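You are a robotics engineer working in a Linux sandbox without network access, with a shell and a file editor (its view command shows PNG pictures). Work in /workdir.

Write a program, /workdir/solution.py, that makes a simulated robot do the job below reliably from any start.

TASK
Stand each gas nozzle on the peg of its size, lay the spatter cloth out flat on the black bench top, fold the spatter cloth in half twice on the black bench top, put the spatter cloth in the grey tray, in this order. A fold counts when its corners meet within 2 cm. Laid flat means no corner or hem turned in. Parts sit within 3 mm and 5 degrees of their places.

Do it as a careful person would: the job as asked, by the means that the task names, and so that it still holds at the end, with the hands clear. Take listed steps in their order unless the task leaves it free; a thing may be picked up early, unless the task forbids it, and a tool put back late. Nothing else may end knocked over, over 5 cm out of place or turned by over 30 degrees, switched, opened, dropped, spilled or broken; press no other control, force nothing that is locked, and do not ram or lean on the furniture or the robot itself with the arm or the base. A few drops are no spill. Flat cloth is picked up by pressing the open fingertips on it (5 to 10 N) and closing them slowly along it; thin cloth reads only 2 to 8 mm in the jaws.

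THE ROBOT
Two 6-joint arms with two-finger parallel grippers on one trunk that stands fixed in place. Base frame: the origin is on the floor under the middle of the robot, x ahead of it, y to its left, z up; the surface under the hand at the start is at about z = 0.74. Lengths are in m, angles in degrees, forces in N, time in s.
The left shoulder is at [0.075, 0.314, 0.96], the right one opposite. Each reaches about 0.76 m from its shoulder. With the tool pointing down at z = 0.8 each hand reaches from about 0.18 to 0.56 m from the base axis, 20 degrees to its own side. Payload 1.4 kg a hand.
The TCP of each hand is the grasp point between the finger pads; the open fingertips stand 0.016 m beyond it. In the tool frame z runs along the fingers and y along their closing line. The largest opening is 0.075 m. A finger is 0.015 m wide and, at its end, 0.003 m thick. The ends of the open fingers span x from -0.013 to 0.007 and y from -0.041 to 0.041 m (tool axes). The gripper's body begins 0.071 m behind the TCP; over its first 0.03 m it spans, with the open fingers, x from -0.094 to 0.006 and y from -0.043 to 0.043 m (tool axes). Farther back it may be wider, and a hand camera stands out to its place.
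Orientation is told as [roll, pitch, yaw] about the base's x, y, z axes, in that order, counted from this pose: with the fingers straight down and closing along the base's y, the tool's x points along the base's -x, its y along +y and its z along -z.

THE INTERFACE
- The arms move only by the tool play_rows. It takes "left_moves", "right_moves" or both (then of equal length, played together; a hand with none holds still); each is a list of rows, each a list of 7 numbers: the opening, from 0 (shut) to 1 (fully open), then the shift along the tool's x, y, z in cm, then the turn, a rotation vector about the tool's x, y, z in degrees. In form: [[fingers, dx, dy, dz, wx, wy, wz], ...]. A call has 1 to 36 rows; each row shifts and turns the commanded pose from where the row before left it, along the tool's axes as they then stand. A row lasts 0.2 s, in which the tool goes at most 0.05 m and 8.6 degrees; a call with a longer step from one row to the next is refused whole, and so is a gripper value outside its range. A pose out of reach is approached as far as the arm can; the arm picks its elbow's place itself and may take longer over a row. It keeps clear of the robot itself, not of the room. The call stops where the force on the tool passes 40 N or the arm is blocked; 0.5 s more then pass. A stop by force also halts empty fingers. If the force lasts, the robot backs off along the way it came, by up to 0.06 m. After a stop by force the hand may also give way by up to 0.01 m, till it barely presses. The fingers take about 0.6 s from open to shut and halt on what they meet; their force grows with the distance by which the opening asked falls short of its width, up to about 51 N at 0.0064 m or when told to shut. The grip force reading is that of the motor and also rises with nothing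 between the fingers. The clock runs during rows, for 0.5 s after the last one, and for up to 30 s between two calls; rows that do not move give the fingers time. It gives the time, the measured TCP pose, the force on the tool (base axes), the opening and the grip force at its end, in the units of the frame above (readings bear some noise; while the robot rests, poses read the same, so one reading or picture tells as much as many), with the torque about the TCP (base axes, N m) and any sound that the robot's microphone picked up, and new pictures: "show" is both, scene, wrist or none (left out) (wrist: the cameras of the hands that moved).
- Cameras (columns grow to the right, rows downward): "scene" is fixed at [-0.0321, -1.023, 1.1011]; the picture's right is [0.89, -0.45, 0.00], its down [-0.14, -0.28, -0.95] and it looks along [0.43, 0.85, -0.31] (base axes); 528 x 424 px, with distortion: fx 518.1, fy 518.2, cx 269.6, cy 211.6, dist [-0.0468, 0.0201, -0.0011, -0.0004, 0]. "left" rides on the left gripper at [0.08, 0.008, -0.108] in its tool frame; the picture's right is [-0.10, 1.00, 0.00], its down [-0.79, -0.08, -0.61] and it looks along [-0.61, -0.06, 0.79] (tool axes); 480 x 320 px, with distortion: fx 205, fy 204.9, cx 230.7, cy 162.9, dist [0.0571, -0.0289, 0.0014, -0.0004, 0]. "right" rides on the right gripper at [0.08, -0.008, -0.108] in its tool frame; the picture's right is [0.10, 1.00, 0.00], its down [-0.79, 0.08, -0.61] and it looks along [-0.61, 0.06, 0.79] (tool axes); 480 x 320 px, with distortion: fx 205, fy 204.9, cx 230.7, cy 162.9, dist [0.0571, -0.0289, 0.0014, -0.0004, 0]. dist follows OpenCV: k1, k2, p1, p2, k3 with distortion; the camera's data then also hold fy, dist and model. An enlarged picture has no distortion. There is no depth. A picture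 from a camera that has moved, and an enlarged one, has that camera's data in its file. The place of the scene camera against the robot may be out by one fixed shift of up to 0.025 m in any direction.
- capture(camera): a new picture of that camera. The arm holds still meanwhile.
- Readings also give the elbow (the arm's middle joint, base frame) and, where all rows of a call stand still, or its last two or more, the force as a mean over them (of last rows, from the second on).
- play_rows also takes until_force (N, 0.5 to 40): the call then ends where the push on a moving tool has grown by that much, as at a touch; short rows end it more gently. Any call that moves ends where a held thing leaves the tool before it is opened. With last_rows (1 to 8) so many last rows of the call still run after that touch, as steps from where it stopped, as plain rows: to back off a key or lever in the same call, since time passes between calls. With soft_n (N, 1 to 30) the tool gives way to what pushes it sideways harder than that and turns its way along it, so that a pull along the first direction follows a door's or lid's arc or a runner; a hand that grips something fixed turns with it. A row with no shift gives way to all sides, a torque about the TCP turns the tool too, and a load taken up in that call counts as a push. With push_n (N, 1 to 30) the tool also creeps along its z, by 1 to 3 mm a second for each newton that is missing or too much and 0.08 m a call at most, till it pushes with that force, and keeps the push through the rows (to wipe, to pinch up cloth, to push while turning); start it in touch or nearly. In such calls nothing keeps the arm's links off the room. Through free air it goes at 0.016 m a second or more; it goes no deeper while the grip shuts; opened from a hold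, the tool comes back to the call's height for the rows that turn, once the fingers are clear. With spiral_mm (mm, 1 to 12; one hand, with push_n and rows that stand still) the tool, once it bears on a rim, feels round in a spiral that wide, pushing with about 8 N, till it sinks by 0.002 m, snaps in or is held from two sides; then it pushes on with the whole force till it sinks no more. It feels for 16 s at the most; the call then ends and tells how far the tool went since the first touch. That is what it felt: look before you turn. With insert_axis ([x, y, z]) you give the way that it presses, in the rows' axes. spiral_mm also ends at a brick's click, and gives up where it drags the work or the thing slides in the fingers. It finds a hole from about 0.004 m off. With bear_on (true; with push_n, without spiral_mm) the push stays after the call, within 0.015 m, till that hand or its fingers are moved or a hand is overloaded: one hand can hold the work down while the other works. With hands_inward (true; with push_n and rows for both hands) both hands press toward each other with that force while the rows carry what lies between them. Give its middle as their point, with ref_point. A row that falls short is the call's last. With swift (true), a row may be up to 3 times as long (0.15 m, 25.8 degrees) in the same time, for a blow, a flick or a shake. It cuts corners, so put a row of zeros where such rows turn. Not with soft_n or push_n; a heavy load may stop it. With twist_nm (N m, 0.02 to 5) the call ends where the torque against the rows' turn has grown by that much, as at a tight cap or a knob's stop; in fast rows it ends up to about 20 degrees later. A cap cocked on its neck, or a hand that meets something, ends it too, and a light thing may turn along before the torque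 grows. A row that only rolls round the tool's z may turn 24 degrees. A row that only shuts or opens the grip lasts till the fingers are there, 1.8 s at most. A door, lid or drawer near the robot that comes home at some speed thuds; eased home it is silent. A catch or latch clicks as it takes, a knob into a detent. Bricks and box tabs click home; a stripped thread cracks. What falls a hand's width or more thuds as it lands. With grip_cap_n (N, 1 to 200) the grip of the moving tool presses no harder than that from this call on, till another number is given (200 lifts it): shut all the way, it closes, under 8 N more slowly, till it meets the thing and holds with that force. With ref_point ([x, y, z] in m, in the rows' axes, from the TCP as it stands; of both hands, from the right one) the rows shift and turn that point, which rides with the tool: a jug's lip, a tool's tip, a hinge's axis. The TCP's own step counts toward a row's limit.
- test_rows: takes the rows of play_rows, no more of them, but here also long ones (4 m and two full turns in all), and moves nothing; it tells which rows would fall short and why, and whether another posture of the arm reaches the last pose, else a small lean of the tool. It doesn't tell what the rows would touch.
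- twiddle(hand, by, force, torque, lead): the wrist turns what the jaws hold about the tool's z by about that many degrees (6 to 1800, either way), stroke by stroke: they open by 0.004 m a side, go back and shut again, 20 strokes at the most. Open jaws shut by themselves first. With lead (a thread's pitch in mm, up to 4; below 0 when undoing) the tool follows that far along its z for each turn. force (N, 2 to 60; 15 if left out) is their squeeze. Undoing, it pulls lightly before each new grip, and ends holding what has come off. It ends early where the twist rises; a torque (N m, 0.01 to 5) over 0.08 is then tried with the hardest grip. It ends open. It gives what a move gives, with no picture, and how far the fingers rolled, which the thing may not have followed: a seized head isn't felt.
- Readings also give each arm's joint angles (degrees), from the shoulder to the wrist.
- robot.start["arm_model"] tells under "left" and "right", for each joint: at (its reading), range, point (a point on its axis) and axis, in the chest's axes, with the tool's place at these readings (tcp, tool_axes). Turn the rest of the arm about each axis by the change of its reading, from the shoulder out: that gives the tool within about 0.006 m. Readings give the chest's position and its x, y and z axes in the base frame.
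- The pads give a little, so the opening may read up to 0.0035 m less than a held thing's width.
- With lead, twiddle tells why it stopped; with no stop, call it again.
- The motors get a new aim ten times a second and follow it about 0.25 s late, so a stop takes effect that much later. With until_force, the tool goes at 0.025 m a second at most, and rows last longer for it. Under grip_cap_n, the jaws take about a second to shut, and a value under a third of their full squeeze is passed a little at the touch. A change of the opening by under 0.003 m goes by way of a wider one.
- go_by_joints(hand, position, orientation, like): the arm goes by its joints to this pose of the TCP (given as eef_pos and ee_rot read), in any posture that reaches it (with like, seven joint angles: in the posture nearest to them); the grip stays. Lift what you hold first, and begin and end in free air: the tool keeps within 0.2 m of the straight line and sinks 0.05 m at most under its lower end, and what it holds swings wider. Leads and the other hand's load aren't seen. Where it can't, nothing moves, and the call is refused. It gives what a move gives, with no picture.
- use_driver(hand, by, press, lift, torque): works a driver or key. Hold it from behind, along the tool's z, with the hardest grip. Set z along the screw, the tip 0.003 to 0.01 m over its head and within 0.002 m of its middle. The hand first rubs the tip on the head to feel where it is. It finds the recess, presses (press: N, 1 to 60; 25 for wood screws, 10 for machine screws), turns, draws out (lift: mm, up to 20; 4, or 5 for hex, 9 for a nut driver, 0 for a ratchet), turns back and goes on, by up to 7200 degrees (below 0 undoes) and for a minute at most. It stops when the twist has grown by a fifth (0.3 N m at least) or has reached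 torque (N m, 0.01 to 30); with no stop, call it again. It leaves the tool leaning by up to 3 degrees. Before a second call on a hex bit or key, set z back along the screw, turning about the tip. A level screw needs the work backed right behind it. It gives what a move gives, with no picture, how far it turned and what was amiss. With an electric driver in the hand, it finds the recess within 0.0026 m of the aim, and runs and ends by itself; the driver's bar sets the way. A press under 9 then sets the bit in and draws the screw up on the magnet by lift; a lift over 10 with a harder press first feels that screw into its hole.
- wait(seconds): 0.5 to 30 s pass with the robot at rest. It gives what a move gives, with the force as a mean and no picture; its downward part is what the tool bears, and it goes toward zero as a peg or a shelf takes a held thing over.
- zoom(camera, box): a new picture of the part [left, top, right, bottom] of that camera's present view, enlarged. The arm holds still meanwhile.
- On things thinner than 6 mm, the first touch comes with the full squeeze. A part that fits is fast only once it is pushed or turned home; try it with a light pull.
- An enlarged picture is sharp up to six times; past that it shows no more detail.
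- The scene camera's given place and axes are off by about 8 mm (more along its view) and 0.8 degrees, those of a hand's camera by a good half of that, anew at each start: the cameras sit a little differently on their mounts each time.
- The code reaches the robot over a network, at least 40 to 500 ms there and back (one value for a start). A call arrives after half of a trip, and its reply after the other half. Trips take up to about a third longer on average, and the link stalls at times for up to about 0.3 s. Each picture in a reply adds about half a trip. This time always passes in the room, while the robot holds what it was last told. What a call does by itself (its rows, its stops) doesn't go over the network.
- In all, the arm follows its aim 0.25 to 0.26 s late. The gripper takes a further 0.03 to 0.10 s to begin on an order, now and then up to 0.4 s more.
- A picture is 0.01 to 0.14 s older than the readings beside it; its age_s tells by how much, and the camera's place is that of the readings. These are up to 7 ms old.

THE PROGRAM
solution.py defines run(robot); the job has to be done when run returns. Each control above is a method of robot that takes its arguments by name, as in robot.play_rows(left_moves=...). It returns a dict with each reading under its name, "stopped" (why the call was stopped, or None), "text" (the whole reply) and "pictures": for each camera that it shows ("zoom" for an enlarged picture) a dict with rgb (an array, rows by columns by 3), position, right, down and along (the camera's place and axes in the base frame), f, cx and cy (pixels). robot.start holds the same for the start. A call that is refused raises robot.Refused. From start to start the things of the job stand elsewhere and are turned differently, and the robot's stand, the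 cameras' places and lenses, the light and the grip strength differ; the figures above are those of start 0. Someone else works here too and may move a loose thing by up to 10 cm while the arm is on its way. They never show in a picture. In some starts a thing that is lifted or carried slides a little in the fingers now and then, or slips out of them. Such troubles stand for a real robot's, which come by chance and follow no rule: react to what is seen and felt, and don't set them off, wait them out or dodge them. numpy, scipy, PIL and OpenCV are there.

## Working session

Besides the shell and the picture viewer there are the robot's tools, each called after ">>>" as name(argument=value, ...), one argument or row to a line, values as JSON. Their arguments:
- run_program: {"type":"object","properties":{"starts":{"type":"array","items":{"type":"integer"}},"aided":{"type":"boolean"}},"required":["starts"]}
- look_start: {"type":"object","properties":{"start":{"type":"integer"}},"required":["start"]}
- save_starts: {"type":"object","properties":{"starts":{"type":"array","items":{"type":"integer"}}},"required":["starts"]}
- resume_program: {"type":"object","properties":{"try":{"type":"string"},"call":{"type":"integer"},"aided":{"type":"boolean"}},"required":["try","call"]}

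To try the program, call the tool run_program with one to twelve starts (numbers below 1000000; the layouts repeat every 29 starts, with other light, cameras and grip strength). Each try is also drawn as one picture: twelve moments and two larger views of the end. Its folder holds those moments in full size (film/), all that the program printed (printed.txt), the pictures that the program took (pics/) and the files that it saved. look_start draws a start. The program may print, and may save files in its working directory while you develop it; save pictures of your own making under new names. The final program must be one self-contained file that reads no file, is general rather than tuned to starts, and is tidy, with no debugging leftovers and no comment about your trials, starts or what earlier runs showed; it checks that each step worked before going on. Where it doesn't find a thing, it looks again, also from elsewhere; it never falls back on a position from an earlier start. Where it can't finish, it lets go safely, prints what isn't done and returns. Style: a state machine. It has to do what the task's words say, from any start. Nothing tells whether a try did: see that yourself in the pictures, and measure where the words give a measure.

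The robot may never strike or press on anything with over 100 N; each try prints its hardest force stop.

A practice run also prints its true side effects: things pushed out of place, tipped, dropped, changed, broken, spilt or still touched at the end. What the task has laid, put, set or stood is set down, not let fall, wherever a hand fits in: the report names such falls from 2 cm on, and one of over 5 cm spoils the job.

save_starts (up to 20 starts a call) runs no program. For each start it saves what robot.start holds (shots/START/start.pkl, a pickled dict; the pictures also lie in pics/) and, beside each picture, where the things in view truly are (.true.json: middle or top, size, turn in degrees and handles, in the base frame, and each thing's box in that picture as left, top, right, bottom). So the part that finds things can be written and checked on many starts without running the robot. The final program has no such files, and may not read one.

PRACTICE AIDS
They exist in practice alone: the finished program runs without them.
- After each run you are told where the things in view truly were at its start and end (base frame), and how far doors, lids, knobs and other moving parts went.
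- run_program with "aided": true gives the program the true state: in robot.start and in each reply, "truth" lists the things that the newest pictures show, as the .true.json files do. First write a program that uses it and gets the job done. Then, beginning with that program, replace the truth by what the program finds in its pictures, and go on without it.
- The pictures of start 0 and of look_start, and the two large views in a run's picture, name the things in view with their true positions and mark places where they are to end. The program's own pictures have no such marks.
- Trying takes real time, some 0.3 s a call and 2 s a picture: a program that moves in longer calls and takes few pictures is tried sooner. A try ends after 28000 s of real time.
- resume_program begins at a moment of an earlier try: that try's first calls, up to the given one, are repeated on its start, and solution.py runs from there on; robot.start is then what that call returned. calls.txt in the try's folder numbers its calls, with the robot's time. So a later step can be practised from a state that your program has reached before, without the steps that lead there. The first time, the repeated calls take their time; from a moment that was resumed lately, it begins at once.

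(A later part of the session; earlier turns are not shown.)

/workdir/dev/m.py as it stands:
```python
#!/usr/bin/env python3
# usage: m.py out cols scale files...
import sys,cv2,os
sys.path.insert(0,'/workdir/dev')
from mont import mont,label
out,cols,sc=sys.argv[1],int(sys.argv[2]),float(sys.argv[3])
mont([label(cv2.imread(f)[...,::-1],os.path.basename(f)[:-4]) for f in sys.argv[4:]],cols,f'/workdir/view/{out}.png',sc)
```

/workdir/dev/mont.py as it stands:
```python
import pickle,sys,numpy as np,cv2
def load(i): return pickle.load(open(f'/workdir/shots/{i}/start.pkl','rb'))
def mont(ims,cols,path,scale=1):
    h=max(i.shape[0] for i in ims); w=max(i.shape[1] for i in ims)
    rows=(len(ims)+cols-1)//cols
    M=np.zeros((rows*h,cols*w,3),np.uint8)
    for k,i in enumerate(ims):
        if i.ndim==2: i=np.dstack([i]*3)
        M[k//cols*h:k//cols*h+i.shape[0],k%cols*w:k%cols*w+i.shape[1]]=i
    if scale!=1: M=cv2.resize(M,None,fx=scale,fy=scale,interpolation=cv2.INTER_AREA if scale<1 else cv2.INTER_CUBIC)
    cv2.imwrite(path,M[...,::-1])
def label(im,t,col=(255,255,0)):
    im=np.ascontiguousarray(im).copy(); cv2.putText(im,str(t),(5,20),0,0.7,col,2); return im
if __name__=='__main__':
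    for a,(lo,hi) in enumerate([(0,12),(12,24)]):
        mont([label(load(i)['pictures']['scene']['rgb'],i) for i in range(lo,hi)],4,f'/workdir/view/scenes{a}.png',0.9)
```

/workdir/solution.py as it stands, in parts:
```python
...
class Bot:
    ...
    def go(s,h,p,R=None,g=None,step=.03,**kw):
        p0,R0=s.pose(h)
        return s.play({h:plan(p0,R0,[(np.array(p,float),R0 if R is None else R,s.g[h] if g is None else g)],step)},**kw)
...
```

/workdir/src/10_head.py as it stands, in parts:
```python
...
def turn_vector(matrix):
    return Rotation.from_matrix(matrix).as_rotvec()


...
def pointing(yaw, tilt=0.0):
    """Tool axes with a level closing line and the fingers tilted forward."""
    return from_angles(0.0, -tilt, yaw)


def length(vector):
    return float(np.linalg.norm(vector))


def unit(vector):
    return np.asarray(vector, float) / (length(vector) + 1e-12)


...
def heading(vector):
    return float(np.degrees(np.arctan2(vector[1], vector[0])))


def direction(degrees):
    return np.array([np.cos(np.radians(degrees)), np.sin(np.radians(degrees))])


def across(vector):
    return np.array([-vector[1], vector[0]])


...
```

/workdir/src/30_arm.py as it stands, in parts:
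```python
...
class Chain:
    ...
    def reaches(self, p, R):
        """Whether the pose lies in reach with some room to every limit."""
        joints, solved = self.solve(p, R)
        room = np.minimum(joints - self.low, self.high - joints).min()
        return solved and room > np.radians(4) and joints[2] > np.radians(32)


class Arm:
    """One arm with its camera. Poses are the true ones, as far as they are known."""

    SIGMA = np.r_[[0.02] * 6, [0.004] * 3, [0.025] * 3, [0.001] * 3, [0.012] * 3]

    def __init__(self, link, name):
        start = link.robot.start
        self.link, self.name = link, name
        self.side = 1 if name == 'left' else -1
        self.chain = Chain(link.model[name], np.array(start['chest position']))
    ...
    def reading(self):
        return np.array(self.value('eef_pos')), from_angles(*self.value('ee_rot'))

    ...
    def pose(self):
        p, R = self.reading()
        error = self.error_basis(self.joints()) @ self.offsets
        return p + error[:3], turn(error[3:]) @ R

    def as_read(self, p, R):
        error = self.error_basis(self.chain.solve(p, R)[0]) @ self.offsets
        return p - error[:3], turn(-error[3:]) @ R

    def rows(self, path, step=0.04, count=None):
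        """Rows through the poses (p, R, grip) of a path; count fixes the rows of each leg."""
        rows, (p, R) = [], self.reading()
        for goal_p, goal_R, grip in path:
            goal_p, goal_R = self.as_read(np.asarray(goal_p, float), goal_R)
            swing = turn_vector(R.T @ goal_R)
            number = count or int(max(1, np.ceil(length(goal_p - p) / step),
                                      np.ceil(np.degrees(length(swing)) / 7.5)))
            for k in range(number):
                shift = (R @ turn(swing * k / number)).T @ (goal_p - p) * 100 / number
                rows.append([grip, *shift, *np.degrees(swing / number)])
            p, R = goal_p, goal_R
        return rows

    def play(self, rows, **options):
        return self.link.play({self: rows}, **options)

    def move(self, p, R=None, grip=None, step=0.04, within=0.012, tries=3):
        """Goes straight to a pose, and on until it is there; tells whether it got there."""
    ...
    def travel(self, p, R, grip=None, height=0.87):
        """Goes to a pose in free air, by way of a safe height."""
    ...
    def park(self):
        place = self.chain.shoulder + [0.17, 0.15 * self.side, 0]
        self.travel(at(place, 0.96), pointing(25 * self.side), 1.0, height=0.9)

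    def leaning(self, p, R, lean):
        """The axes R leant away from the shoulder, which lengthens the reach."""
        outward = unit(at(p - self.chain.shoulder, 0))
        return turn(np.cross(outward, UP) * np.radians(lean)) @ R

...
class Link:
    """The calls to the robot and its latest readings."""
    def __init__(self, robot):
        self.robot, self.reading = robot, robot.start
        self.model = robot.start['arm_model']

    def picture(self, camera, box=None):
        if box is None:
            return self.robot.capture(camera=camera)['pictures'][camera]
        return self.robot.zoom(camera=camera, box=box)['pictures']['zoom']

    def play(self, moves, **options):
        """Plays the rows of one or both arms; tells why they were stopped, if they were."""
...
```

View /workdir/runs/007_start21/film.png

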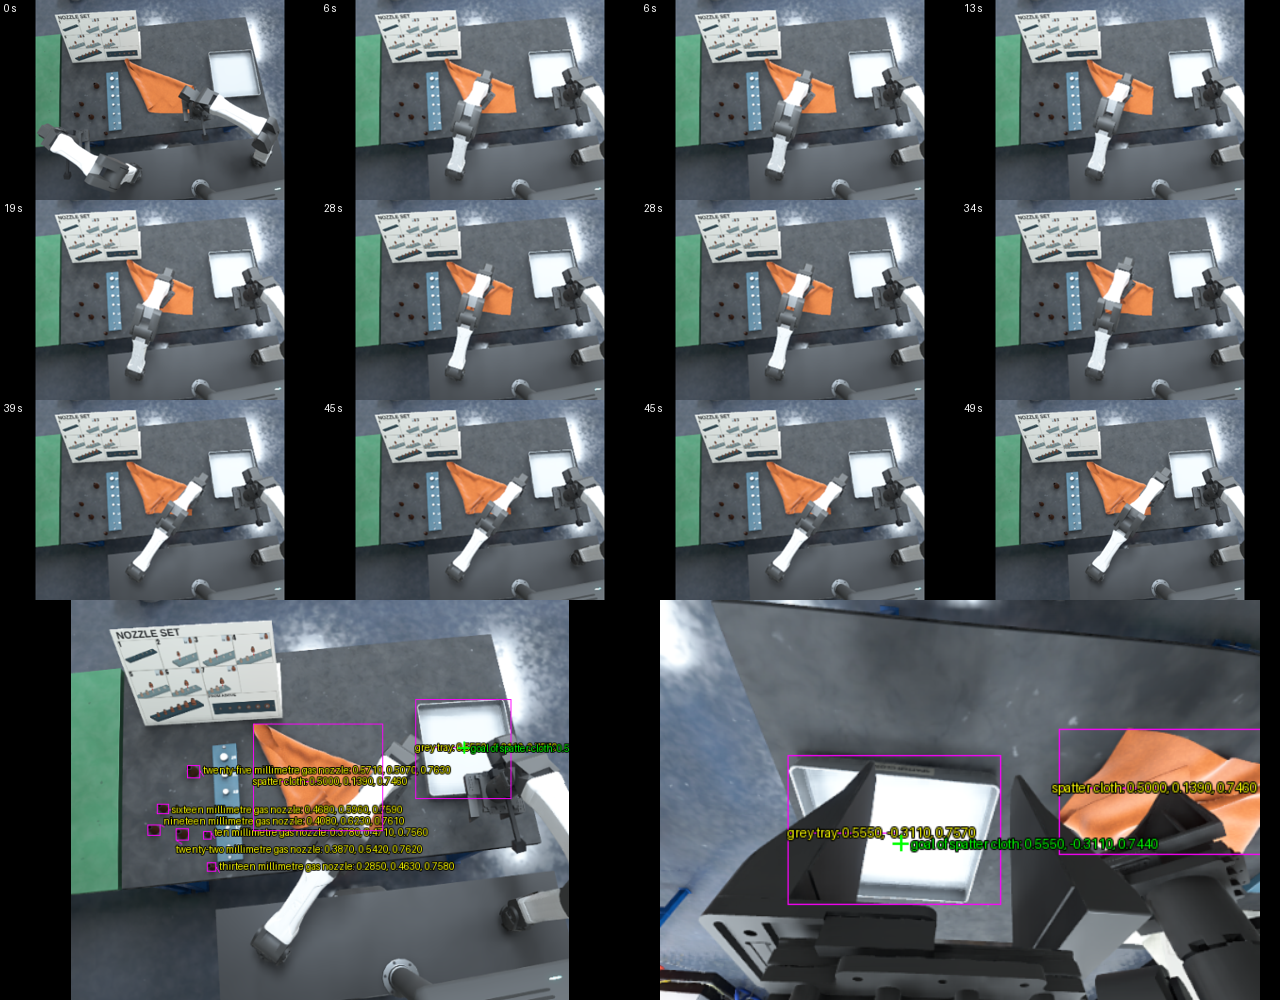

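```bash
cd /workdir; python - <<'E'
import sys; sys.path.insert(0,'dev')
from mont import load
import numpy as np, json
for i in range(29):
    p=load(i)['pictures']['scene']; print(i,np.round(p['position'],2).tolist(),np.round(p['along'],2).tolist(),round(p['f']),end=' | ' if i%2==0 else '\n')
E
cat > dev/hook.py <<'E'


# ================================================================ dev hook
import pickle, time, sys, traceback, os
np.set_printoptions(precision=4, suppress=True, linewidth=200)
LOG = open('log.txt', 'w', buffering=1)
T0 = time.time()
MODEL = None
def log(*a): print(*a, file=LOG)
def both(*a): log(*a); print(*a, flush=True)
class Spy:
    def __init__(s, robot):
        s.robot, s.Refused = robot, robot.Refused
        s.start = dict(robot.start); s.n = 0; s.pics = []; s.last = s.start
        s.truth = {}; s.note(s.start)
        if 'arm_model' not in s.start:
            s.start['arm_model'] = MODEL
    def note(s, r):
        for t in r.get('truth') or []:
            s.truth[t['name'] + (' floor' if t['name'] == 'grey tray' and 'top' in t else '')] = t
    def thing(s, n):
        for k, t in s.truth.items():
            if k.startswith(n): return t
    def __getattr__(s, name):
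        f = getattr(s.robot, name)
        def call(**kw):
            r = f(**kw); s.n += 1; s.note(r)
            if 'time_s' in r: s.last = r
            opt = {k: (len(v) if k.endswith('moves') else v) for k, v in kw.items()}
            txt = ''
            if name in ('play_rows', 'wait', 'go_by_joints'):
                for h in ('left', 'right'):
                    if h + '_moves' in kw or name == 'wait' or kw.get('hand') == h:
                        txt += f" | {h[0]} {r[h+'_eef_pos']} {r[h+'_ee_rot']} F{r[h+'_ft_force']} w{r[h+'_gripper_width']} {r[h+'_finger_force']}"
                x = {k: v for k, v in r.items() if not k.startswith(('left_', 'right_', 'chest', 'time_s', 'text', 'truth', 'pictures')) and v and 'joints allow' not in k}
                if x: txt += f' {x}'
            log(f"#{s.n} t={s.last.get('time_s')} {name} {opt}{txt}")
            for cam, p in (r.get('pictures') or {}).items():
                s.pics.append(dict(p, n=s.n, cam=kw.get('camera', cam), box=kw.get('box'), truth=r.get('truth'),
                                   state={k: v for k, v in s.last.items() if k not in ('pictures', 'text', 'arm_model', 'truth')}))
            return r
        return call
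    def save(s):
        pickle.dump(s.pics, open('log.pkl', 'wb'))
E
cat > dev/xlib.py <<'E'

class X:
    """cloth experiments on the true state"""
    def __init__(s, robot):
        s.spy = Spy(robot); s.link = Link(s.spy)
        s.L, s.R = Arm(s.link, 'left'), Arm(s.link, 'right')
    def cloth(s, tag='', cam='scene'):
        s.link.picture(cam); c = s.spy.thing('spatter')
        both(f'#{s.spy.n}', tag, np.round(c['own_corners'], 3).tolist(), c['lies_open'], c['top_z'], {k: v for k, v in c.items() if k not in ('own_corners', 'lies_open', 'top_z', 'corners', 'name', 'centre', 'box')})
        return np.array(c['own_corners'])
    def lean(s, arm, p, yaw, z=(0.757,)):
        for lean in range(0, 60, 5):
            R = arm.leaning(p, pointing(yaw), lean)
            if all(arm.chain.reaches(at(p, h), R) for h in z): return R
        both('no reach', arm.name, p); return R
    def tilt(s, arm, p, yaw, z=(0.757,), least=0):
        for t in range(least, 80, 5):
            R = pointing(yaw, t)
            if all(arm.chain.reaches(at(p, h), R) for h in z): return R
        both('no reach', arm.name, p); return R
    def pinch(s, arm, p, R, op=0.045, f=7, n=10):
        g = op / .075; tip = at(p, BENCH) - R[:, 2] * TIP
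        arm.travel(tip + UP * .04, R, g, height=.83); arm.move(tip + UP * .012, R, step=.015, tries=1)
        ax = list(R.T @ -UP)
        arm.play([[g, 0, 0, 0, 0, 0, 0]] * 6, push_n=f, insert_axis=ax)
        arm.play([[g * (1 - (i + 1) / n), 0, 0, 0, 0, 0, 0] for i in range(n)] + [[0] * 7] * 2, push_n=f, insert_axis=ax)
        both('pinch', arm.name, arm.width, arm.pose()[0])
        return arm.width > .001
    def two(s, legs, step=.03, **kw):
        """legs: list of ((pL,RL,g),(pR,RR,g))"""
        rows = {s.L: [], s.R: []}
        prev = [s.L.pose(), s.R.pose()]; counts = []
        for leg in legs:
            counts.append(int(max(max(1, np.ceil(length(a[0] - b[0]) / step), np.ceil(np.degrees(length(turn_vector(a[1].T @ b[1]))) / 7.5)) for a, b in zip(prev, leg)))); prev = leg
        return s.link.play({arm: arm.rows([leg[i] for leg in legs], counts=counts) for i, arm in enumerate((s.L, s.R))}, **kw)
def run(robot):
    x = X(robot)
    try: go(x)
    except Exception: both(traceback.format_exc())
    x.spy.save(); both('real', round(time.time() - T0))
E
python - <<'E'
import re
s=open('/workdir/src/30_arm.py').read()
s=s.replace('''    def rows(self, path, step=0.04, count=None):
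        """Rows through the poses (p, R, grip) of a path; count fixes the rows of each leg."""
        rows, (p, R) = [], self.reading()
        for goal_p, goal_R, grip in path:
            goal_p, goal_R = self.as_read(np.asarray(goal_p, float), goal_R)
            swing = turn_vector(R.T @ goal_R)
            number = count or int(max(1, np.ceil(length(goal_p - p) / step),
                                      np.ceil(np.degrees(length(swing)) / 7.5)))
''','''    def rows(self, path, step=0.04, counts=None):
        """Rows through the poses (p, R, grip) of a path; counts fixes the rows of each leg."""
        rows, (p, R) = [], self.reading()
        for leg, (goal_p, goal_R, grip) in enumerate(path):
            goal_p, goal_R = self.as_read(np.asarray(goal_p, float), goal_R)
            swing = turn_vector(R.T @ goal_R)
            number = counts[leg] if counts else row_count(goal_p - p, swing, step)
''')
s=s.replace('''class Arm:
''','''def row_count(shift, swing, step):
    return int(max(1, np.ceil(length(shift) / step), np.ceil(np.degrees(length(swing)) / 7.5)))


class Arm:
''')
open('/workdir/src/30_arm.py','w').write(s)
E
cat > dev/x.sh <<'E'
#!/bin/bash
# x.sh experiment.py : builds solution.py from the lib + hook + experiment
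cd /workdir; python - <<P > /tmp/model.py
import pickle; print('MODEL =',repr(pickle.load(open('shots/0/start.pkl','rb'))['arm_model']))
P
cat src/10*.py src/20*.py src/30*.py dev/hook.py /tmp/model.py dev/xlib.py $1 > solution.py; python -m py_compile solution.py
E
chmod +x dev/x.sh
```

```text
0 [-0.03, -1.02, 1.1] [0.43, 0.85, -0.31] 518 | 1 [0.09, 0.12, 1.97] [0.28, -0.08, -0.96] 406
2 [-0.14, -1.3, 1.43] [0.33, 0.83, -0.45] 548 | 3 [0.2, 0.15, 2.0] [0.23, -0.06, -0.97] 412
4 [0.0, 1.26, 2.26] [0.27, -0.59, -0.76] 548 | 5 [0.2, 0.27, 1.96] [0.24, -0.19, -0.95] 375
6 [0.21, 0.86, 1.66] [0.32, -0.57, -0.76] 383 | 7 [-0.27, 0.96, 1.76] [0.47, -0.58, -0.66] 516
8 [0.13, 0.71, 1.78] [0.35, -0.41, -0.84] 372 | 9 [-0.22, 1.45, 1.97] [0.43, -0.68, -0.59] 548
10 [0.12, 0.11, 1.95] [0.29, -0.11, -0.95] 407 | 11 [-0.1, 0.92, 1.88] [0.45, -0.57, -0.69] 534
12 [0.27, 0.62, 1.76] [0.32, -0.53, -0.79] 438 | 13 [-0.24, -0.96, 2.32] [0.32, 0.53, -0.79] 548
14 [0.1, 0.09, 1.99] [0.23, -0.06, -0.97] 415 | 15 [0.15, 0.84, 1.6] [0.37, -0.48, -0.8] 548
16 [0.01, 0.15, 2.31] [0.3, -0.08, -0.95] 518 | 17 [0.08, 0.46, 1.81] [0.36, -0.32, -0.88] 425
18 [0.08, 0.19, 2.01] [0.22, -0.08, -0.97] 383 | 19 [0.17, 0.85, 1.64] [0.35, -0.61, -0.71] 424
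20 [-0.13, 0.94, 1.89] [0.44, -0.55, -0.71] 528 | 21 [0.1, 0.16, 1.98] [0.26, -0.03, -0.96] 466
22 [-0.58, 1.26, 1.88] [0.58, -0.55, -0.6] 548 | 23 [0.17, 0.18, 2.0] [0.22, -0.07, -0.97] 406
24 [0.02, 0.15, 2.29] [0.27, -0.11, -0.96] 526 | 25 [0.12, 0.1, 1.96] [0.21, -0.1, -0.97] 377
26 [0.03, 0.85, 1.5] [0.39, -0.62, -0.68] 428 | 27 [-0.13, 0.69, 1.47] [0.54, -0.6, -0.59] 376
28 [0.2, 0.28, 1.99] [0.25, -0.13, -0.96] 413 | 
```

```bash
cd /workdir; cat > dev/x1.py <<'E'
def go(x):
    L, R = x.L, x.R
    R.park()
    c = x.cloth('start')[:, :2]
    bx, by = x.spy.thing('black')['top'][:2]
    u = unit(c[3] - c[0]); v = -across(u)
    p = c[0] + u * .014 + v * .034
    RL = x.lean(L, at(p, .757), heading(u))
    x.pinch(L, p, RL)
    x.link.picture('left')
    L.move(at(p, .82), RL, step=.015); x.link.picture('left'); x.cloth('lifted')
    q = p + [-.03, .12]
    L.move(at(q, .88), x.lean(L, at(q, .88), heading(u) - 15, (.88,)), step=.02); c = x.cloth('aside')[:, :2] * [[0], [1], [0], [0]] + c * [[1], [0], [1], [1]]
    h = heading(c[3] - c[1]) - 37.3; u = direction(h); v = across(u)
    p = c[1] + u * .034 + v * .014
    RR = x.lean(R, at(p, .757), h - 90)
    x.pinch(R, p, RR)
    x.link.picture('right')
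    R.move(at(p, .82), RR, step=.015); x.link.picture('right'); x.cloth('both')
    y0 = by - .02; w = .15; near = bx - .30
    def pair(xx, z, t): return ((np.array([xx, y0 + w, z]), pointing(0, t), 0), (np.array([xx, y0 - w, z]), pointing(0, t), 0))
    x.two([pair(near + .1, .98, 20), pair(near + .15, 1.12, 40)]); x.cloth('up'); x.link.picture('left'); x.link.picture('right')
    x.two([pair(near + .3, 1.12, 50)]); x.cloth('far')
    x.two([pair(near + .3, 1.05, 40), pair(near + .2, .95, 20), pair(near + .1, .85, 10), pair(near + .02, .78, 0), pair(near, .768, 0)], step=.02); x.cloth('down')
    x.link.play({a: [[.6, 0, 0, 0, 0, 0, 0]] * 3 for a in (L, R)})
    x.link.play({a: [[.6, 0, 0, -2, 0, 0, 0]] * 5 for a in (L, R)})
    L.park(); R.park(); x.cloth('end')
E
dev/x.sh dev/x1.py
```

```text
(no output)
```

>>> run_program(
  starts=[1,24],
  aided=true,
)

```text
start 1: the program ran to its end; ended at 66 s after 37 calls; force stops 0; side effects: none; picture: runs/009_start1/film.png
truly, at the start (base frame, m): ten millimetre gas nozzle middle [0.388, 0.447, 0.756], turned -37.0 degrees; thirteen millimetre gas nozzle middle [0.467, 0.362, 0.758], turned -84.0 degrees; sixteen millimetre gas nozzle middle [0.412, 0.398, 0.759], turned -49.0 degrees; nineteen millimetre gas nozzle middle [0.491, 0.42, 0.761], turned -2.0 degrees; twenty-two millimetre gas nozzle middle [0.573, 0.395, 0.762], turned 152.0 degrees; twenty-five millimetre gas nozzle middle [0.499, 0.472, 0.763], turned 113.0 degrees; spatter cloth middle [0.43, 0.041, 0.745], its own corners [[0.397, 0.009, 0.744], [0.306, -0.185, 0.741], [0.324, -0.053, 0.742], [0.591, 0.266, 0.765]], 51% lying open; black bench top top [0.55, 0.02, 0.74], turned -90.0 degrees; grey tray top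 [0.436, -0.385, 0.744], turned -109.0 degrees
truly, at the end (base frame, m): ten millimetre gas nozzle middle [0.388, 0.447, 0.756], turned -37.0 degrees; thirteen millimetre gas nozzle middle [0.467, 0.362, 0.758], turned -84.0 degrees; sixteen millimetre gas nozzle middle [0.412, 0.398, 0.759], turned -49.0 degrees; nineteen millimetre gas nozzle middle [0.491, 0.42, 0.761], turned -2.0 degrees; twenty-two millimetre gas nozzle middle [0.573, 0.395, 0.762], turned 152.0 degrees; twenty-five millimetre gas nozzle middle [0.499, 0.472, 0.763], turned 113.0 degrees; spatter cloth middle [0.426, -0.135, 0.754], its own corners [[0.39, -0.2, 0.741], [0.259, -0.178, 0.765], [0.538, -0.12, 0.758], [0.423, -0.03, 0.747]], 29% lying open; black bench top top [0.55, 0.02, 0.74], turned -90.0 degrees; grey tray top [0.446, -0.382, 0.744], turned -113.0 degrees; grey tray middle [0.446, -0.382, 0.757], turned -113.0 degrees
#4 start [[0.397, 0.009, 0.744], [0.306, -0.185, 0.741], [0.324, -0.053, 0.742], [0.591, 0.266, 0.765]] 0.51 0.768 {}
pinch left 0.0 [ 0.4357 -0.005   0.756 ]
#13 lifted [[0.408, -0.004, 0.746], [0.325, -0.196, 0.741], [0.344, -0.07, 0.742], [0.585, 0.265, 0.766]] 0.52 0.768 {}
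#15 aside [[0.408, -0.004, 0.746], [0.325, -0.196, 0.741], [0.344, -0.07, 0.742], [0.585, 0.265, 0.766]] 0.52 0.768 {}
pinch right 0.0025 [ 0.3538 -0.1656  0.7564]
#24 both [[0.388, -0.022, 0.745], [0.353, -0.188, 0.786], [0.337, -0.077, 0.788], [0.591, 0.231, 0.765]] 0.47 0.818 {}
#26 up [[0.286, -0.223, 0.741], [0.43, -0.155, 1.108], [0.427, -0.1, 0.843], [0.462, 0.001, 0.771]] 0.22 1.136 {}
#30 far [[0.45, -0.204, 0.741], [0.581, -0.15, 1.107], [0.563, -0.079, 0.85], [0.444, -0.045, 0.75]] 0.2 1.131 {}
#32 down [[0.39, -0.2, 0.741], [0.274, -0.171, 0.755], [0.537, -0.12, 0.758], [0.423, -0.03, 0.747]] 0.28 0.785 {}
#37 end [[0.39, -0.2, 0.741], [0.259, -0.178, 0.765], [0.538, -0.12, 0.758], [0.423, -0.03, 0.747]] 0.29 0.785 {}
real 166

start 24: the program ran to its end; ended at 59 s after 38 calls; force stops 0; side effects: none; picture: runs/009_start24/film.png
truly, at the start (base frame, m): ten millimetre gas nozzle middle [0.445, 0.476, 0.756], turned -54.0 degrees; thirteen millimetre gas nozzle middle [0.465, 0.385, 0.758], turned 42.0 degrees; sixteen millimetre gas nozzle middle [0.304, 0.328, 0.759], turned -142.0 degrees; nineteen millimetre gas nozzle middle [0.616, 0.382, 0.761], turned 107.0 degrees; twenty-two millimetre gas nozzle middle [0.546, 0.419, 0.762], turned 110.0 degrees; twenty-five millimetre gas nozzle middle [0.381, 0.366, 0.763], turned -153.0 degrees; spatter cloth middle [0.501, -0.042, 0.745], its own corners [[0.464, -0.07, 0.744], [0.352, -0.252, 0.741], [0.384, -0.123, 0.742], [0.686, 0.163, 0.765]], 52% lying open; black bench top top [0.6, -0.03, 0.74], turned -90.0 degrees; grey tray top [0.484, -0.429, 0.744], turned -70.0 degrees; grey tray middle [0.484, -0.429, 0.757], turned -70.0 degrees; wide bush middle [0.445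, 0.79, 0.757], turned -90.0 degrees
truly, at the end (base frame, m): ten millimetre gas nozzle middle [0.445, 0.476, 0.756], turned -54.0 degrees; thirteen millimetre gas nozzle middle [0.465, 0.385, 0.758], turned 42.0 degrees; sixteen millimetre gas nozzle middle [0.304, 0.328, 0.759], turned -142.0 degrees; nineteen millimetre gas nozzle middle [0.616, 0.382, 0.761], turned 107.0 degrees; twenty-two millimetre gas nozzle middle [0.546, 0.419, 0.762], turned 110.0 degrees; twenty-five millimetre gas nozzle middle [0.381, 0.366, 0.763], turned -153.0 degrees; spatter cloth middle [0.569, -0.183, 0.756], its own corners [[0.464, -0.083, 0.754], [0.578, -0.181, 0.779], [0.574, -0.131, 0.754], [0.479, -0.097, 0.765]], 25% lying open; black bench top top [0.6, -0.03, 0.74], turned -90.0 degrees; grey tray top [0.484, -0.429, 0.744], turned -70.0 degrees; grey tray middle [0.484, -0.429, 0.757], turned -70.0 degrees
#4 start [[0.464, -0.07, 0.744], [0.352, -0.252, 0.741], [0.384, -0.123, 0.742], [0.686, 0.163, 0.765]] 0.52 0.768 {}
pinch left 0.0 [ 0.5023 -0.0911  0.7577]
#13 lifted [[0.478, -0.092, 0.746], [0.376, -0.274, 0.741], [0.407, -0.147, 0.742], [0.679, 0.161, 0.766]] 0.51 0.768 {}
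#15 aside [[0.478, -0.092, 0.746], [0.376, -0.274, 0.741], [0.407, -0.147, 0.742], [0.679, 0.161, 0.766]] 0.51 0.768 {}
pinch right 0.0024 [ 0.4098 -0.2476  0.7562]
#25 both [[0.459, -0.112, 0.746], [0.399, -0.261, 0.789], [0.391, -0.162, 0.77], [0.681, 0.125, 0.765]] 0.47 0.82 {}
#27 up [[0.404, -0.092, 0.741], [0.474, -0.208, 1.104], [0.388, -0.16, 0.858], [0.504, -0.049, 0.769]] 0.15 1.135 {}
#31 far [[0.466, -0.08, 0.741], [0.573, -0.208, 1.105], [0.556, -0.139, 0.846], [0.479, -0.092, 0.767]] 0.19 1.134 {}
#33 down [[0.464, -0.08, 0.744], [0.596, -0.207, 1.072], [0.564, -0.161, 0.813], [0.478, -0.097, 0.763]] 0.2 1.102 {}
#38 end [[0.464, -0.083, 0.754], [0.578, -0.181, 0.779], [0.574, -0.131, 0.754], [0.479, -0.097, 0.765]] 0.25 0.81 {}
real 137
```

```bash
cd /workdir; cat runs/009_start24/log.txt | cut -c1-260; cd runs/009_start24/pics; ls; ../../../dev/m.py a 4 0.75 $(ls *.png | tail -n +6)
```

```text
#1 t=0.0 capture {'camera': 'left'}
#2 t=0.0 capture {'camera': 'right'}
#3 t=3.5 play_rows {'right_moves': 9} | r [0.2272, -0.4452, 0.9557] [-0.1, 0.3, -24.9] F[-0.8, 1.2, -1.4] w0.075 0.2
#4 t=3.5 capture {'camera': 'scene'}
#4 start [[0.464, -0.07, 0.744], [0.352, -0.252, 0.741], [0.384, -0.123, 0.742], [0.686, 0.163, 0.765]] 0.52 0.768 {}
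#5 t=8.0 play_rows {'left_moves': 16} | l [0.4983, -0.0805, 0.8059] [-16.1, -0.6, 46.6] F[2.4, -1.6, 0.1] w0.0451 0.0
#6 t=9.4 play_rows {'left_moves': 3} | l [0.4931, -0.0802, 0.7652] [-14.4, -0.5, 46.4] F[-5.0, 4.0, 0.8] w0.0451 0.0
#7 t=11.5 play_rows {'left_moves': 6, 'push_n': 7, 'insert_axis': [np.float64(0.010993668615329586), np.float64(0.25858545465267807), np.float64(0.9659258262891847)]} | l [0.4962, -0.0835, 0.7647] [-15.4, -0.6, 46.4] F[-2.7, 2.7, 5.3] w0.0451 0.0
#8 t=16.1 play_rows {'left_moves': 12, 'push_n': 7, 'insert_axis': [np.float64(0.010993668615329586), np.float64(0.25858545465267807), np.float64(0.9659258262891847)]} | l [0.5023, -0.0911, 0.7577] [-17.8, -0.1, 46.2] F[-2.3, 2.2, 7.2] w0.0 38.7
pinch left 0.0 [ 0.5023 -0.0911  0.7577]
#9 t=16.1 capture {'camera': 'left'}
#10 t=18.4 play_rows {'left_moves': 5} | l [0.4884, -0.0743, 0.7787] [-10.7, -0.7, 46.5] F[3.1, -1.8, -1.1] w0.0 38.6
#11 t=20.0 play_rows {'left_moves': 3} | l [0.4969, -0.0817, 0.8177] [-14.2, -1.2, 46.6] F[4.2, -3.0, -0.6] w0.0 38.5
#12 t=20.0 capture {'camera': 'left'}
#13 t=20.0 capture {'camera': 'scene'}
#13 lifted [[0.478, -0.092, 0.746], [0.376, -0.274, 0.741], [0.407, -0.147, 0.742], [0.679, 0.161, 0.766]] 0.51 0.768 {}
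#14 t=23.1 play_rows {'left_moves': 7} | l [0.4706, 0.0321, 0.8805] [-5.2, -1.8, 31.3] F[3.9, -1.9, -0.5] w0.0 38.8
#15 t=23.1 capture {'camera': 'scene'}
#15 aside [[0.478, -0.092, 0.746], [0.376, -0.274, 0.741], [0.407, -0.147, 0.742], [0.679, 0.161, 0.766]] 0.51 0.768 {}
#16 t=26.2 play_rows {'right_moves': 8} | r [0.4125, -0.2566, 0.8051] [0.9, 0.0, -72.4] F[-0.8, -1.7, 0.5] w0.0451 0.0
#17 t=27.2 play_rows {'right_moves': 1} | r [0.401, -0.2502, 0.7946] [-0.2, 0.1, -72.8] F[-2.7, 0.7, 0.1] w0.0451 0.1
#18 t=28.5 play_rows {'right_moves': 2} | r [0.4044, -0.2499, 0.7692] [-0.1, 0.0, -72.9] F[0.2, 0.2, 0.7] w0.0451 0.1
#19 t=30.5 play_rows {'right_moves': 6, 'push_n': 7, 'insert_axis': [np.float64(0.0), np.float64(0.0), np.float64(1.0)]} | r [0.405, -0.2499, 0.757] [0.1, 0.1, -72.8] F[-1.7, -0.8, 5.2] w0.0449 0.0
#20 t=35.7 play_rows {'right_moves': 12, 'push_n': 7, 'insert_axis': [np.float64(0.0), np.float64(0.0), np.float64(1.0)]} | r [0.4098, -0.2476, 0.7562] [1.5, 0.5, -72.8] F[-1.7, -0.3, 9.2] w0.0024 49.8
pinch right 0.0024 [ 0.4098 -0.2476  0.7562]
#21 t=35.7 capture {'camera': 'right'}
#22 t=38.0 play_rows {'right_moves': 5} | r [0.3949, -0.2502, 0.7999] [-2.3, 0.3, -72.8] F[-0.6, -0.4, -0.5] w0.0024 50.1
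#23 t=39.4 play_rows {'right_moves': 2} | r [0.4049, -0.2505, 0.82] [-0.3, -0.3, -72.6] F[1.7, 0.3, -1.0] w0.0024 50.2
#24 t=39.4 capture {'camera': 'right'}
#25 t=39.4 capture {'camera': 'scene'}
#25 both [[0.459, -0.112, 0.746], [0.399, -0.261, 0.789], [0.391, -0.162, 0.77], [0.681, 0.125, 0.765]] 0.47 0.82 {}
#26 t=44.1 play_rows {'left_moves': 15, 'right_moves': 15} | l [0.4434, 0.1019, 1.1269] [-0.6, -40.9, 0.5] F[-1.5, 1.9, -2.8] w0.0 38.4 | r [0.4478, -0.198, 1.1248] [0.7, -41.1, -1.1] F[-1.7, -0.5, -2.0] w0.0024 49.8
#27 t=44.1 capture {'camera': 'scene'}
#27 up [[0.404, -0.092, 0.741], [0.474, -0.208, 1.104], [0.388, -0.16, 0.858], [0.504, -0.049, 0.769]] 0.15 1.135 {}
#28 t=44.1 capture {'camera': 'left'}
#29 t=44.1 capture {'camera': 'right'}
#30 t=47.0 play_rows {'left_moves': 6, 'right_moves': 6} | l [0.5392, 0.0979, 1.1259] [-0.2, -47.2, 0.2] F[0.1, -0.5, 0.2] w0.0 38.4 | r [0.5445, -0.1995, 1.1221] [-0.5, -46.4, 0.3] F[-3.5, -1.3, -3.2] w0.0024 49.4 {'left hand out of reach, approached as far a
#31 t=47.0 capture {'camera': 'scene'}
#31 far [[0.466, -0.08, 0.741], [0.573, -0.208, 1.105], [0.556, -0.139, 0.846], [0.479, -0.092, 0.767]] 0.19 1.134 {}
#32 t=48.7 play_rows {'left_moves': 29, 'right_moves': 29} | l [0.5504, 0.1002, 1.1044] [0.6, -45.3, -0.6] F[0.3, -0.8, 0.9] w0.0 38.4 | r [0.5687, -0.1988, 1.0926] [-0.8, -43.9, 0.5] F[-2.3, 0.4, -3.0] w0.0024 50.1 {'left hand out of reach, approached as far 
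#33 t=48.7 capture {'camera': 'scene'}
#33 down [[0.464, -0.08, 0.744], [0.596, -0.207, 1.072], [0.564, -0.161, 0.813], [0.478, -0.097, 0.763]] 0.2 1.102 {}
#34 t=51.0 play_rows {'left_moves': 3, 'right_moves': 3} | l [0.5513, 0.0994, 1.1088] [0.0, -46.0, -0.2] F[-2.0, 0.1, -0.2] w0.0456 0.1 | r [0.5713, -0.1981, 1.0913] [-0.3, -44.0, 0.3] F[1.0, 0.5, 1.0] w0.0452 0.1
#35 t=52.7 play_rows {'left_moves': 5, 'right_moves': 5} | l [0.5101, 0.0999, 1.1386] [0.4, -45.0, -0.8] F[0.3, -0.6, -0.7] w0.0456 0.0 | r [0.5224, -0.1984, 1.1406] [-0.8, -43.3, 1.4] F[-0.2, -0.3, -1.8] w0.0452 0.0 {'left hand out of reach, approached as far
#36 t=55.9 play_rows {'left_moves': 11} | l [0.2313, 0.4509, 0.9666] [-0.4, -0.9, 25.5] F[0.3, 0.0, 1.5] w0.075 0.1
#37 t=58.7 play_rows {'right_moves': 10} | r [0.2226, -0.4474, 0.9691] [0.5, -1.2, -25.5] F[0.0, 0.1, 1.1] w0.075 0.0
#38 t=58.7 capture {'camera': 'scene'}
#38 end [[0.464, -0.083, 0.754], [0.578, -0.181, 0.779], [0.574, -0.131, 0.754], [0.479, -0.097, 0.765]] 0.25 0.81 {}
real 137
000_left.json
000_left.png
000_right.json
000_right.png
000_scene.json
000_scene.png
001_left.json
001_left.png
002_right.json
002_right.png
004_scene.json
004_scene.png
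011_left.json
011_left.png
014_left.json
014_left.png
015_scene.json
015_scene.png
017_scene.json
017_scene.png
025_right.json
025_right.png
028_right.json
028_right.png
029_scene.json
029_scene.png
031_scene.json
031_scene.png
032_left.json
032_left.png
033_right.json
033_right.png
035_scene.json
035_scene.png
037_scene.json
037_scene.png
043_scene.json
043_scene.png
```

View /workdir/view/a.png

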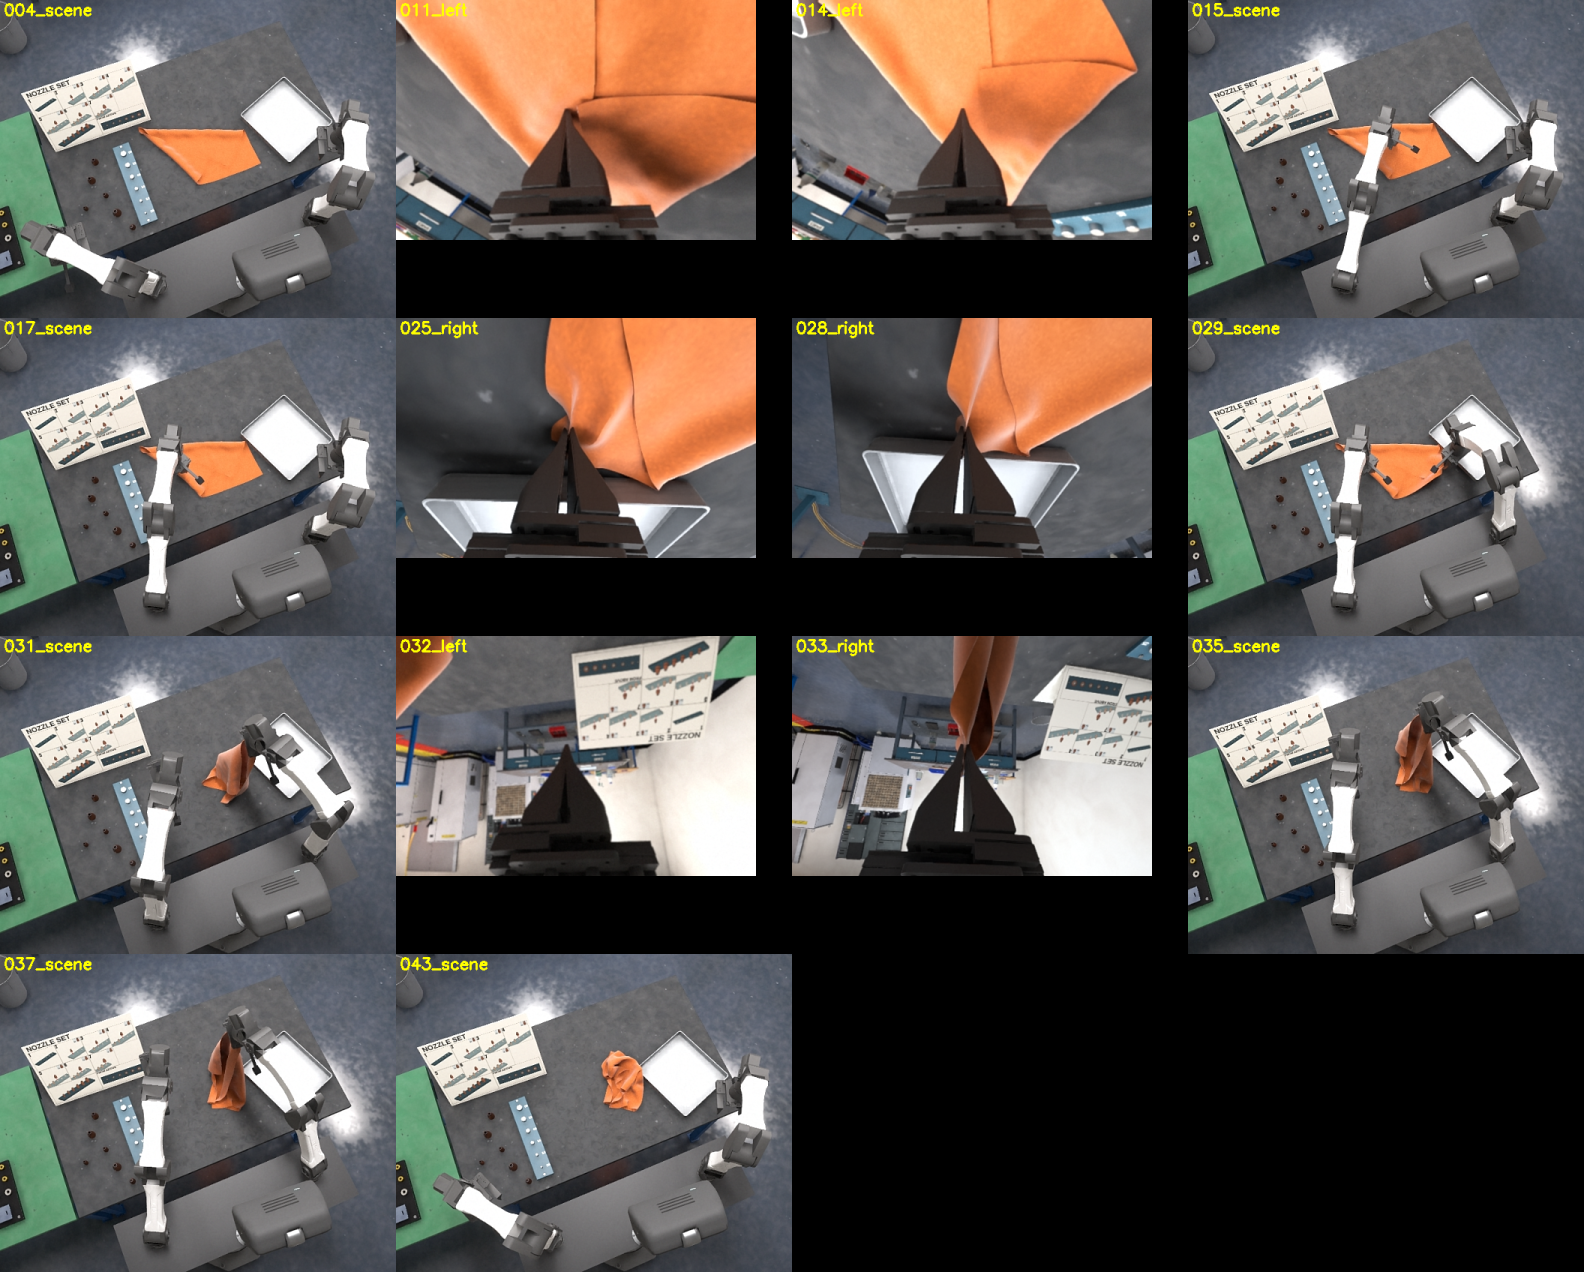

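```bash
cd /workdir; grep -o "{'left hand out.*" runs/009_start24/log.txt | head -2; cat > dev/x2.py <<'E'
def go(x):
    L, R = x.L, x.R
    R.park()
    c = x.cloth('start')[:, :2]
    k = int(round(c[0][0] * 100))
    u = unit(c[3] - c[0]); v = -across(u)
    if k < 33: p, yaw, f = c[0] + u * .014 + v * .034, heading(u), 7
    elif k < 38: p, yaw, f = c[0] + u * .034 + v * .014, heading(v), 3
    else: p, yaw, f = c[0] + u * .034 + v * .014, heading(v), 7
    RL = x.tilt(L, at(p, .757), yaw)
    x.pinch(L, p, RL, f=f)
    x.link.picture('left')
    L.move(at(p, .82), RL, step=.015); x.link.picture('left'); x.cloth('lifted')
    q = p + [-.03, .12]
    L.move(at(q, .88), x.tilt(L, at(q, .88), yaw, (.88,)), step=.02); x.cloth('aside'); x.link.picture('left')
E
dev/x.sh dev/x2.py
```

```text
{'left hand out of reach, approached as far as the arm can': "row 4 (row 4: the arm can't take that pose from this posture; short by 0.008 m and 0.0 degrees)"}
{'left hand out of reach, approached as far as the arm can': "row 2 (row 2: the arm can't take that pose from this posture; short by 0.02 m and 2.0 degrees)"}
```

>>> run_program(
  starts=[1,14,25],
  aided=true,
)

```text
start 1: the program ran to its end; ended at 30 s after 16 calls; force stops 0; side effects: spatter cloth is still touched; picture: runs/010_start1/film.png
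truly, at the start (base frame, m): ten millimetre gas nozzle middle [0.388, 0.447, 0.756], turned -37.0 degrees; thirteen millimetre gas nozzle middle [0.467, 0.362, 0.758], turned -84.0 degrees; sixteen millimetre gas nozzle middle [0.412, 0.398, 0.759], turned -49.0 degrees; nineteen millimetre gas nozzle middle [0.491, 0.42, 0.761], turned -2.0 degrees; twenty-two millimetre gas nozzle middle [0.573, 0.395, 0.762], turned 152.0 degrees; twenty-five millimetre gas nozzle middle [0.499, 0.472, 0.763], turned 113.0 degrees; spatter cloth middle [0.43, 0.041, 0.745], its own corners [[0.397, 0.009, 0.744], [0.306, -0.185, 0.741], [0.324, -0.053, 0.742], [0.591, 0.266, 0.765]], 51% lying open; black bench top top [0.55, 0.02, 0.74], turned -90.0 degrees; grey tray top [0.436, -0.385, 0.744], turned -109.0 degrees
truly, at the end (base frame, m): ten millimetre gas nozzle middle [0.388, 0.447, 0.756], turned -37.0 degrees; thirteen millimetre gas nozzle middle [0.467, 0.362, 0.758], turned -84.0 degrees; sixteen millimetre gas nozzle middle [0.412, 0.398, 0.759], turned -49.0 degrees; nineteen millimetre gas nozzle middle [0.491, 0.42, 0.761], turned -2.0 degrees; twenty-two millimetre gas nozzle middle [0.573, 0.395, 0.762], turned 152.0 degrees; twenty-five millimetre gas nozzle middle [0.499, 0.472, 0.763], turned 113.0 degrees; spatter cloth middle [0.41, 0.14, 0.792], its own corners [[0.378, 0.128, 0.877], [0.339, 0.015, 0.741], [0.339, 0.139, 0.767], [0.58, 0.181, 0.767]], 26% lying open; black bench top top [0.55, 0.02, 0.74], turned -90.0 degrees; grey tray top [0.436, -0.385, 0.744], turned -109.0 degrees; grey tray middle [0.436, -0.385, 0.757], turned -109.0 degrees; nozzle leaflet middle [0.73, 0.261, 0.873], turned -90.0 degrees
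#4 start [[0.397, 0.009, 0.744], [0.306, -0.185, 0.741], [0.324, -0.053, 0.742], [0.591, 0.266, 0.765]] 0.51 0.768 {}
pinch left 0.0036 [0.4295 0.0264 0.7595]
#13 lifted [[0.408, 0.015, 0.805], [0.327, -0.156, 0.741], [0.345, -0.016, 0.742], [0.576, 0.237, 0.765]] 0.42 0.822 {}
#15 aside [[0.378, 0.128, 0.877], [0.339, 0.015, 0.741], [0.339, 0.139, 0.767], [0.58, 0.181, 0.767]] 0.26 0.883 {}
real 96

start 14: the program ran to its end; ended at 22 s after 16 calls; force stops 0; side effects: none; picture: runs/010_start14/film.png
truly, at the start (base frame, m): ten millimetre gas nozzle middle [0.405, 0.496, 0.756], turned 58.0 degrees; thirteen millimetre gas nozzle middle [0.295, 0.395, 0.758], turned -3.0 degrees; sixteen millimetre gas nozzle middle [0.34, 0.44, 0.759], turned -85.0 degrees; nineteen millimetre gas nozzle middle [0.488, 0.425, 0.761], turned 105.0 degrees; twenty-two millimetre gas nozzle middle [0.538, 0.446, 0.762], turned 90.0 degrees; twenty-five millimetre gas nozzle middle [0.411, 0.404, 0.763], turned 34.0 degrees; spatter cloth middle [0.346, 0.026, 0.745], its own corners [[0.308, 0.0, 0.744], [0.187, -0.177, 0.741], [0.226, -0.05, 0.742], [0.541, 0.222, 0.765]], 52% lying open; black bench top top [0.5, 0.02, 0.74], turned -90.0 degrees; grey tray top [0.422, -0.388, 0.744], turned -93.0 degrees; wide bush middle [0.345, 0.84, 0.757], turned -90.0 degrees; corner boss middle [0.4, 0.84, 0.757], turned -90.0 degrees; wide bush middle [0.345, 0.89, 0.757], turned -90.0 degrees
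truly, at the end (base frame, m): ten millimetre gas nozzle middle [0.405, 0.496, 0.756], turned 58.0 degrees; thirteen millimetre gas nozzle middle [0.295, 0.395, 0.758], turned -3.0 degrees; sixteen millimetre gas nozzle middle [0.34, 0.44, 0.759], turned -85.0 degrees; nineteen millimetre gas nozzle middle [0.488, 0.425, 0.761], turned 105.0 degrees; twenty-two millimetre gas nozzle middle [0.538, 0.446, 0.762], turned 90.0 degrees; twenty-five millimetre gas nozzle middle [0.411, 0.404, 0.763], turned 34.0 degrees; spatter cloth middle [0.339, 0.033, 0.745], its own corners [[0.298, 0.009, 0.746], [0.178, -0.166, 0.741], [0.215, -0.04, 0.742], [0.541, 0.22, 0.765]], 51% lying open; black bench top top [0.5, 0.02, 0.74], turned -90.0 degrees; grey tray top [0.422, -0.388, 0.744], turned -93.0 degrees; grey tray middle [0.422, -0.388, 0.757], turned -93.0 degrees
#4 start [[0.308, 0.0, 0.744], [0.187, -0.177, 0.741], [0.226, -0.05, 0.742], [0.541, 0.222, 0.765]] 0.52 0.768 {}
pinch left 0.0 [ 0.3467 -0.0226  0.7599]
#13 lifted [[0.298, 0.009, 0.746], [0.178, -0.166, 0.741], [0.215, -0.04, 0.742], [0.541, 0.22, 0.765]] 0.51 0.768 {}
#15 aside [[0.298, 0.009, 0.746], [0.178, -0.166, 0.741], [0.215, -0.04, 0.742], [0.541, 0.22, 0.765]] 0.51 0.768 {}
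real 49

start 25: the program ran to its end; ended at 25 s after 19 calls; force stops 0; side effects: none; picture: runs/010_start25/film.png
truly, at the start (base frame, m): ten millimetre gas nozzle middle [0.417, 0.305, 0.756], turned -178.0 degrees; thirteen millimetre gas nozzle middle [0.551, 0.41, 0.758], turned -120.0 degrees; sixteen millimetre gas nozzle middle [0.506, 0.298, 0.759], turned -151.0 degrees; nineteen millimetre gas nozzle middle [0.256, 0.343, 0.761], turned -2.0 degrees; twenty-two millimetre gas nozzle middle [0.406, 0.379, 0.762], turned -22.0 degrees; twenty-five millimetre gas nozzle middle [0.605, 0.328, 0.763], turned -163.0 degrees; spatter cloth middle [0.398, -0.067, 0.745], its own corners [[0.356, -0.086, 0.744], [0.208, -0.241, 0.741], [0.267, -0.121, 0.742], [0.622, 0.095, 0.765]], 52% lying open; black bench top top [0.55, -0.08, 0.74], turned -90.0 degrees; grey tray top [0.392, -0.486, 0.744], turned -76.0 degrees; wide bush middle [0.395, 0.74, 0.757], turned -90.0 degrees; corner boss middle [0.45, 0.74, 0.757], turned -90.0 degrees; wide bush middle [0.395, 0.79, 0.757], turned -90.0 degrees; slotted top plate middle [0.32, 0.835, 0.766], turned -90.0 degrees; corner boss middle [0.5, 0.74, 0.757], turned -90.0 degrees; corner boss middle [0.45, 0.79, 0.757], turned -90.0 degrees; grey tray middle [0.392, -0.486, 0.757], turned -76.0 degrees
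truly, at the end (base frame, m): ten millimetre gas nozzle middle [0.417, 0.305, 0.756], turned -178.0 degrees; thirteen millimetre gas nozzle middle [0.551, 0.41, 0.758], turned -120.0 degrees; sixteen millimetre gas nozzle middle [0.506, 0.298, 0.759], turned -151.0 degrees; nineteen millimetre gas nozzle middle [0.256, 0.343, 0.761], turned -2.0 degrees; twenty-two millimetre gas nozzle middle [0.406, 0.379, 0.762], turned -22.0 degrees; twenty-five millimetre gas nozzle middle [0.605, 0.328, 0.763], turned -163.0 degrees; spatter cloth middle [0.409, -0.06, 0.745], its own corners [[0.367, -0.081, 0.746], [0.222, -0.234, 0.741], [0.283, -0.112, 0.742], [0.629, 0.103, 0.763]], 51% lying open; black bench top top [0.55, -0.08, 0.74], turned -90.0 degrees; grey tray top [0.392, -0.486, 0.744], turned -76.0 degrees; grey tray middle [0.392, -0.486, 0.757], turned -76.0 degrees
#4 start [[0.356, -0.086, 0.744], [0.208, -0.241, 0.741], [0.267, -0.121, 0.742], [0.622, 0.095, 0.765]] 0.52 0.768 {}
pinch left 0.0 [ 0.3943 -0.0837  0.7577]
#16 lifted [[0.367, -0.081, 0.746], [0.222, -0.234, 0.741], [0.283, -0.112, 0.742], [0.629, 0.103, 0.763]] 0.51 0.767 {}
#18 aside [[0.367, -0.081, 0.746], [0.222, -0.234, 0.741], [0.283, -0.112, 0.742], [0.629, 0.103, 0.763]] 0.51 0.767 {}
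real 53
```

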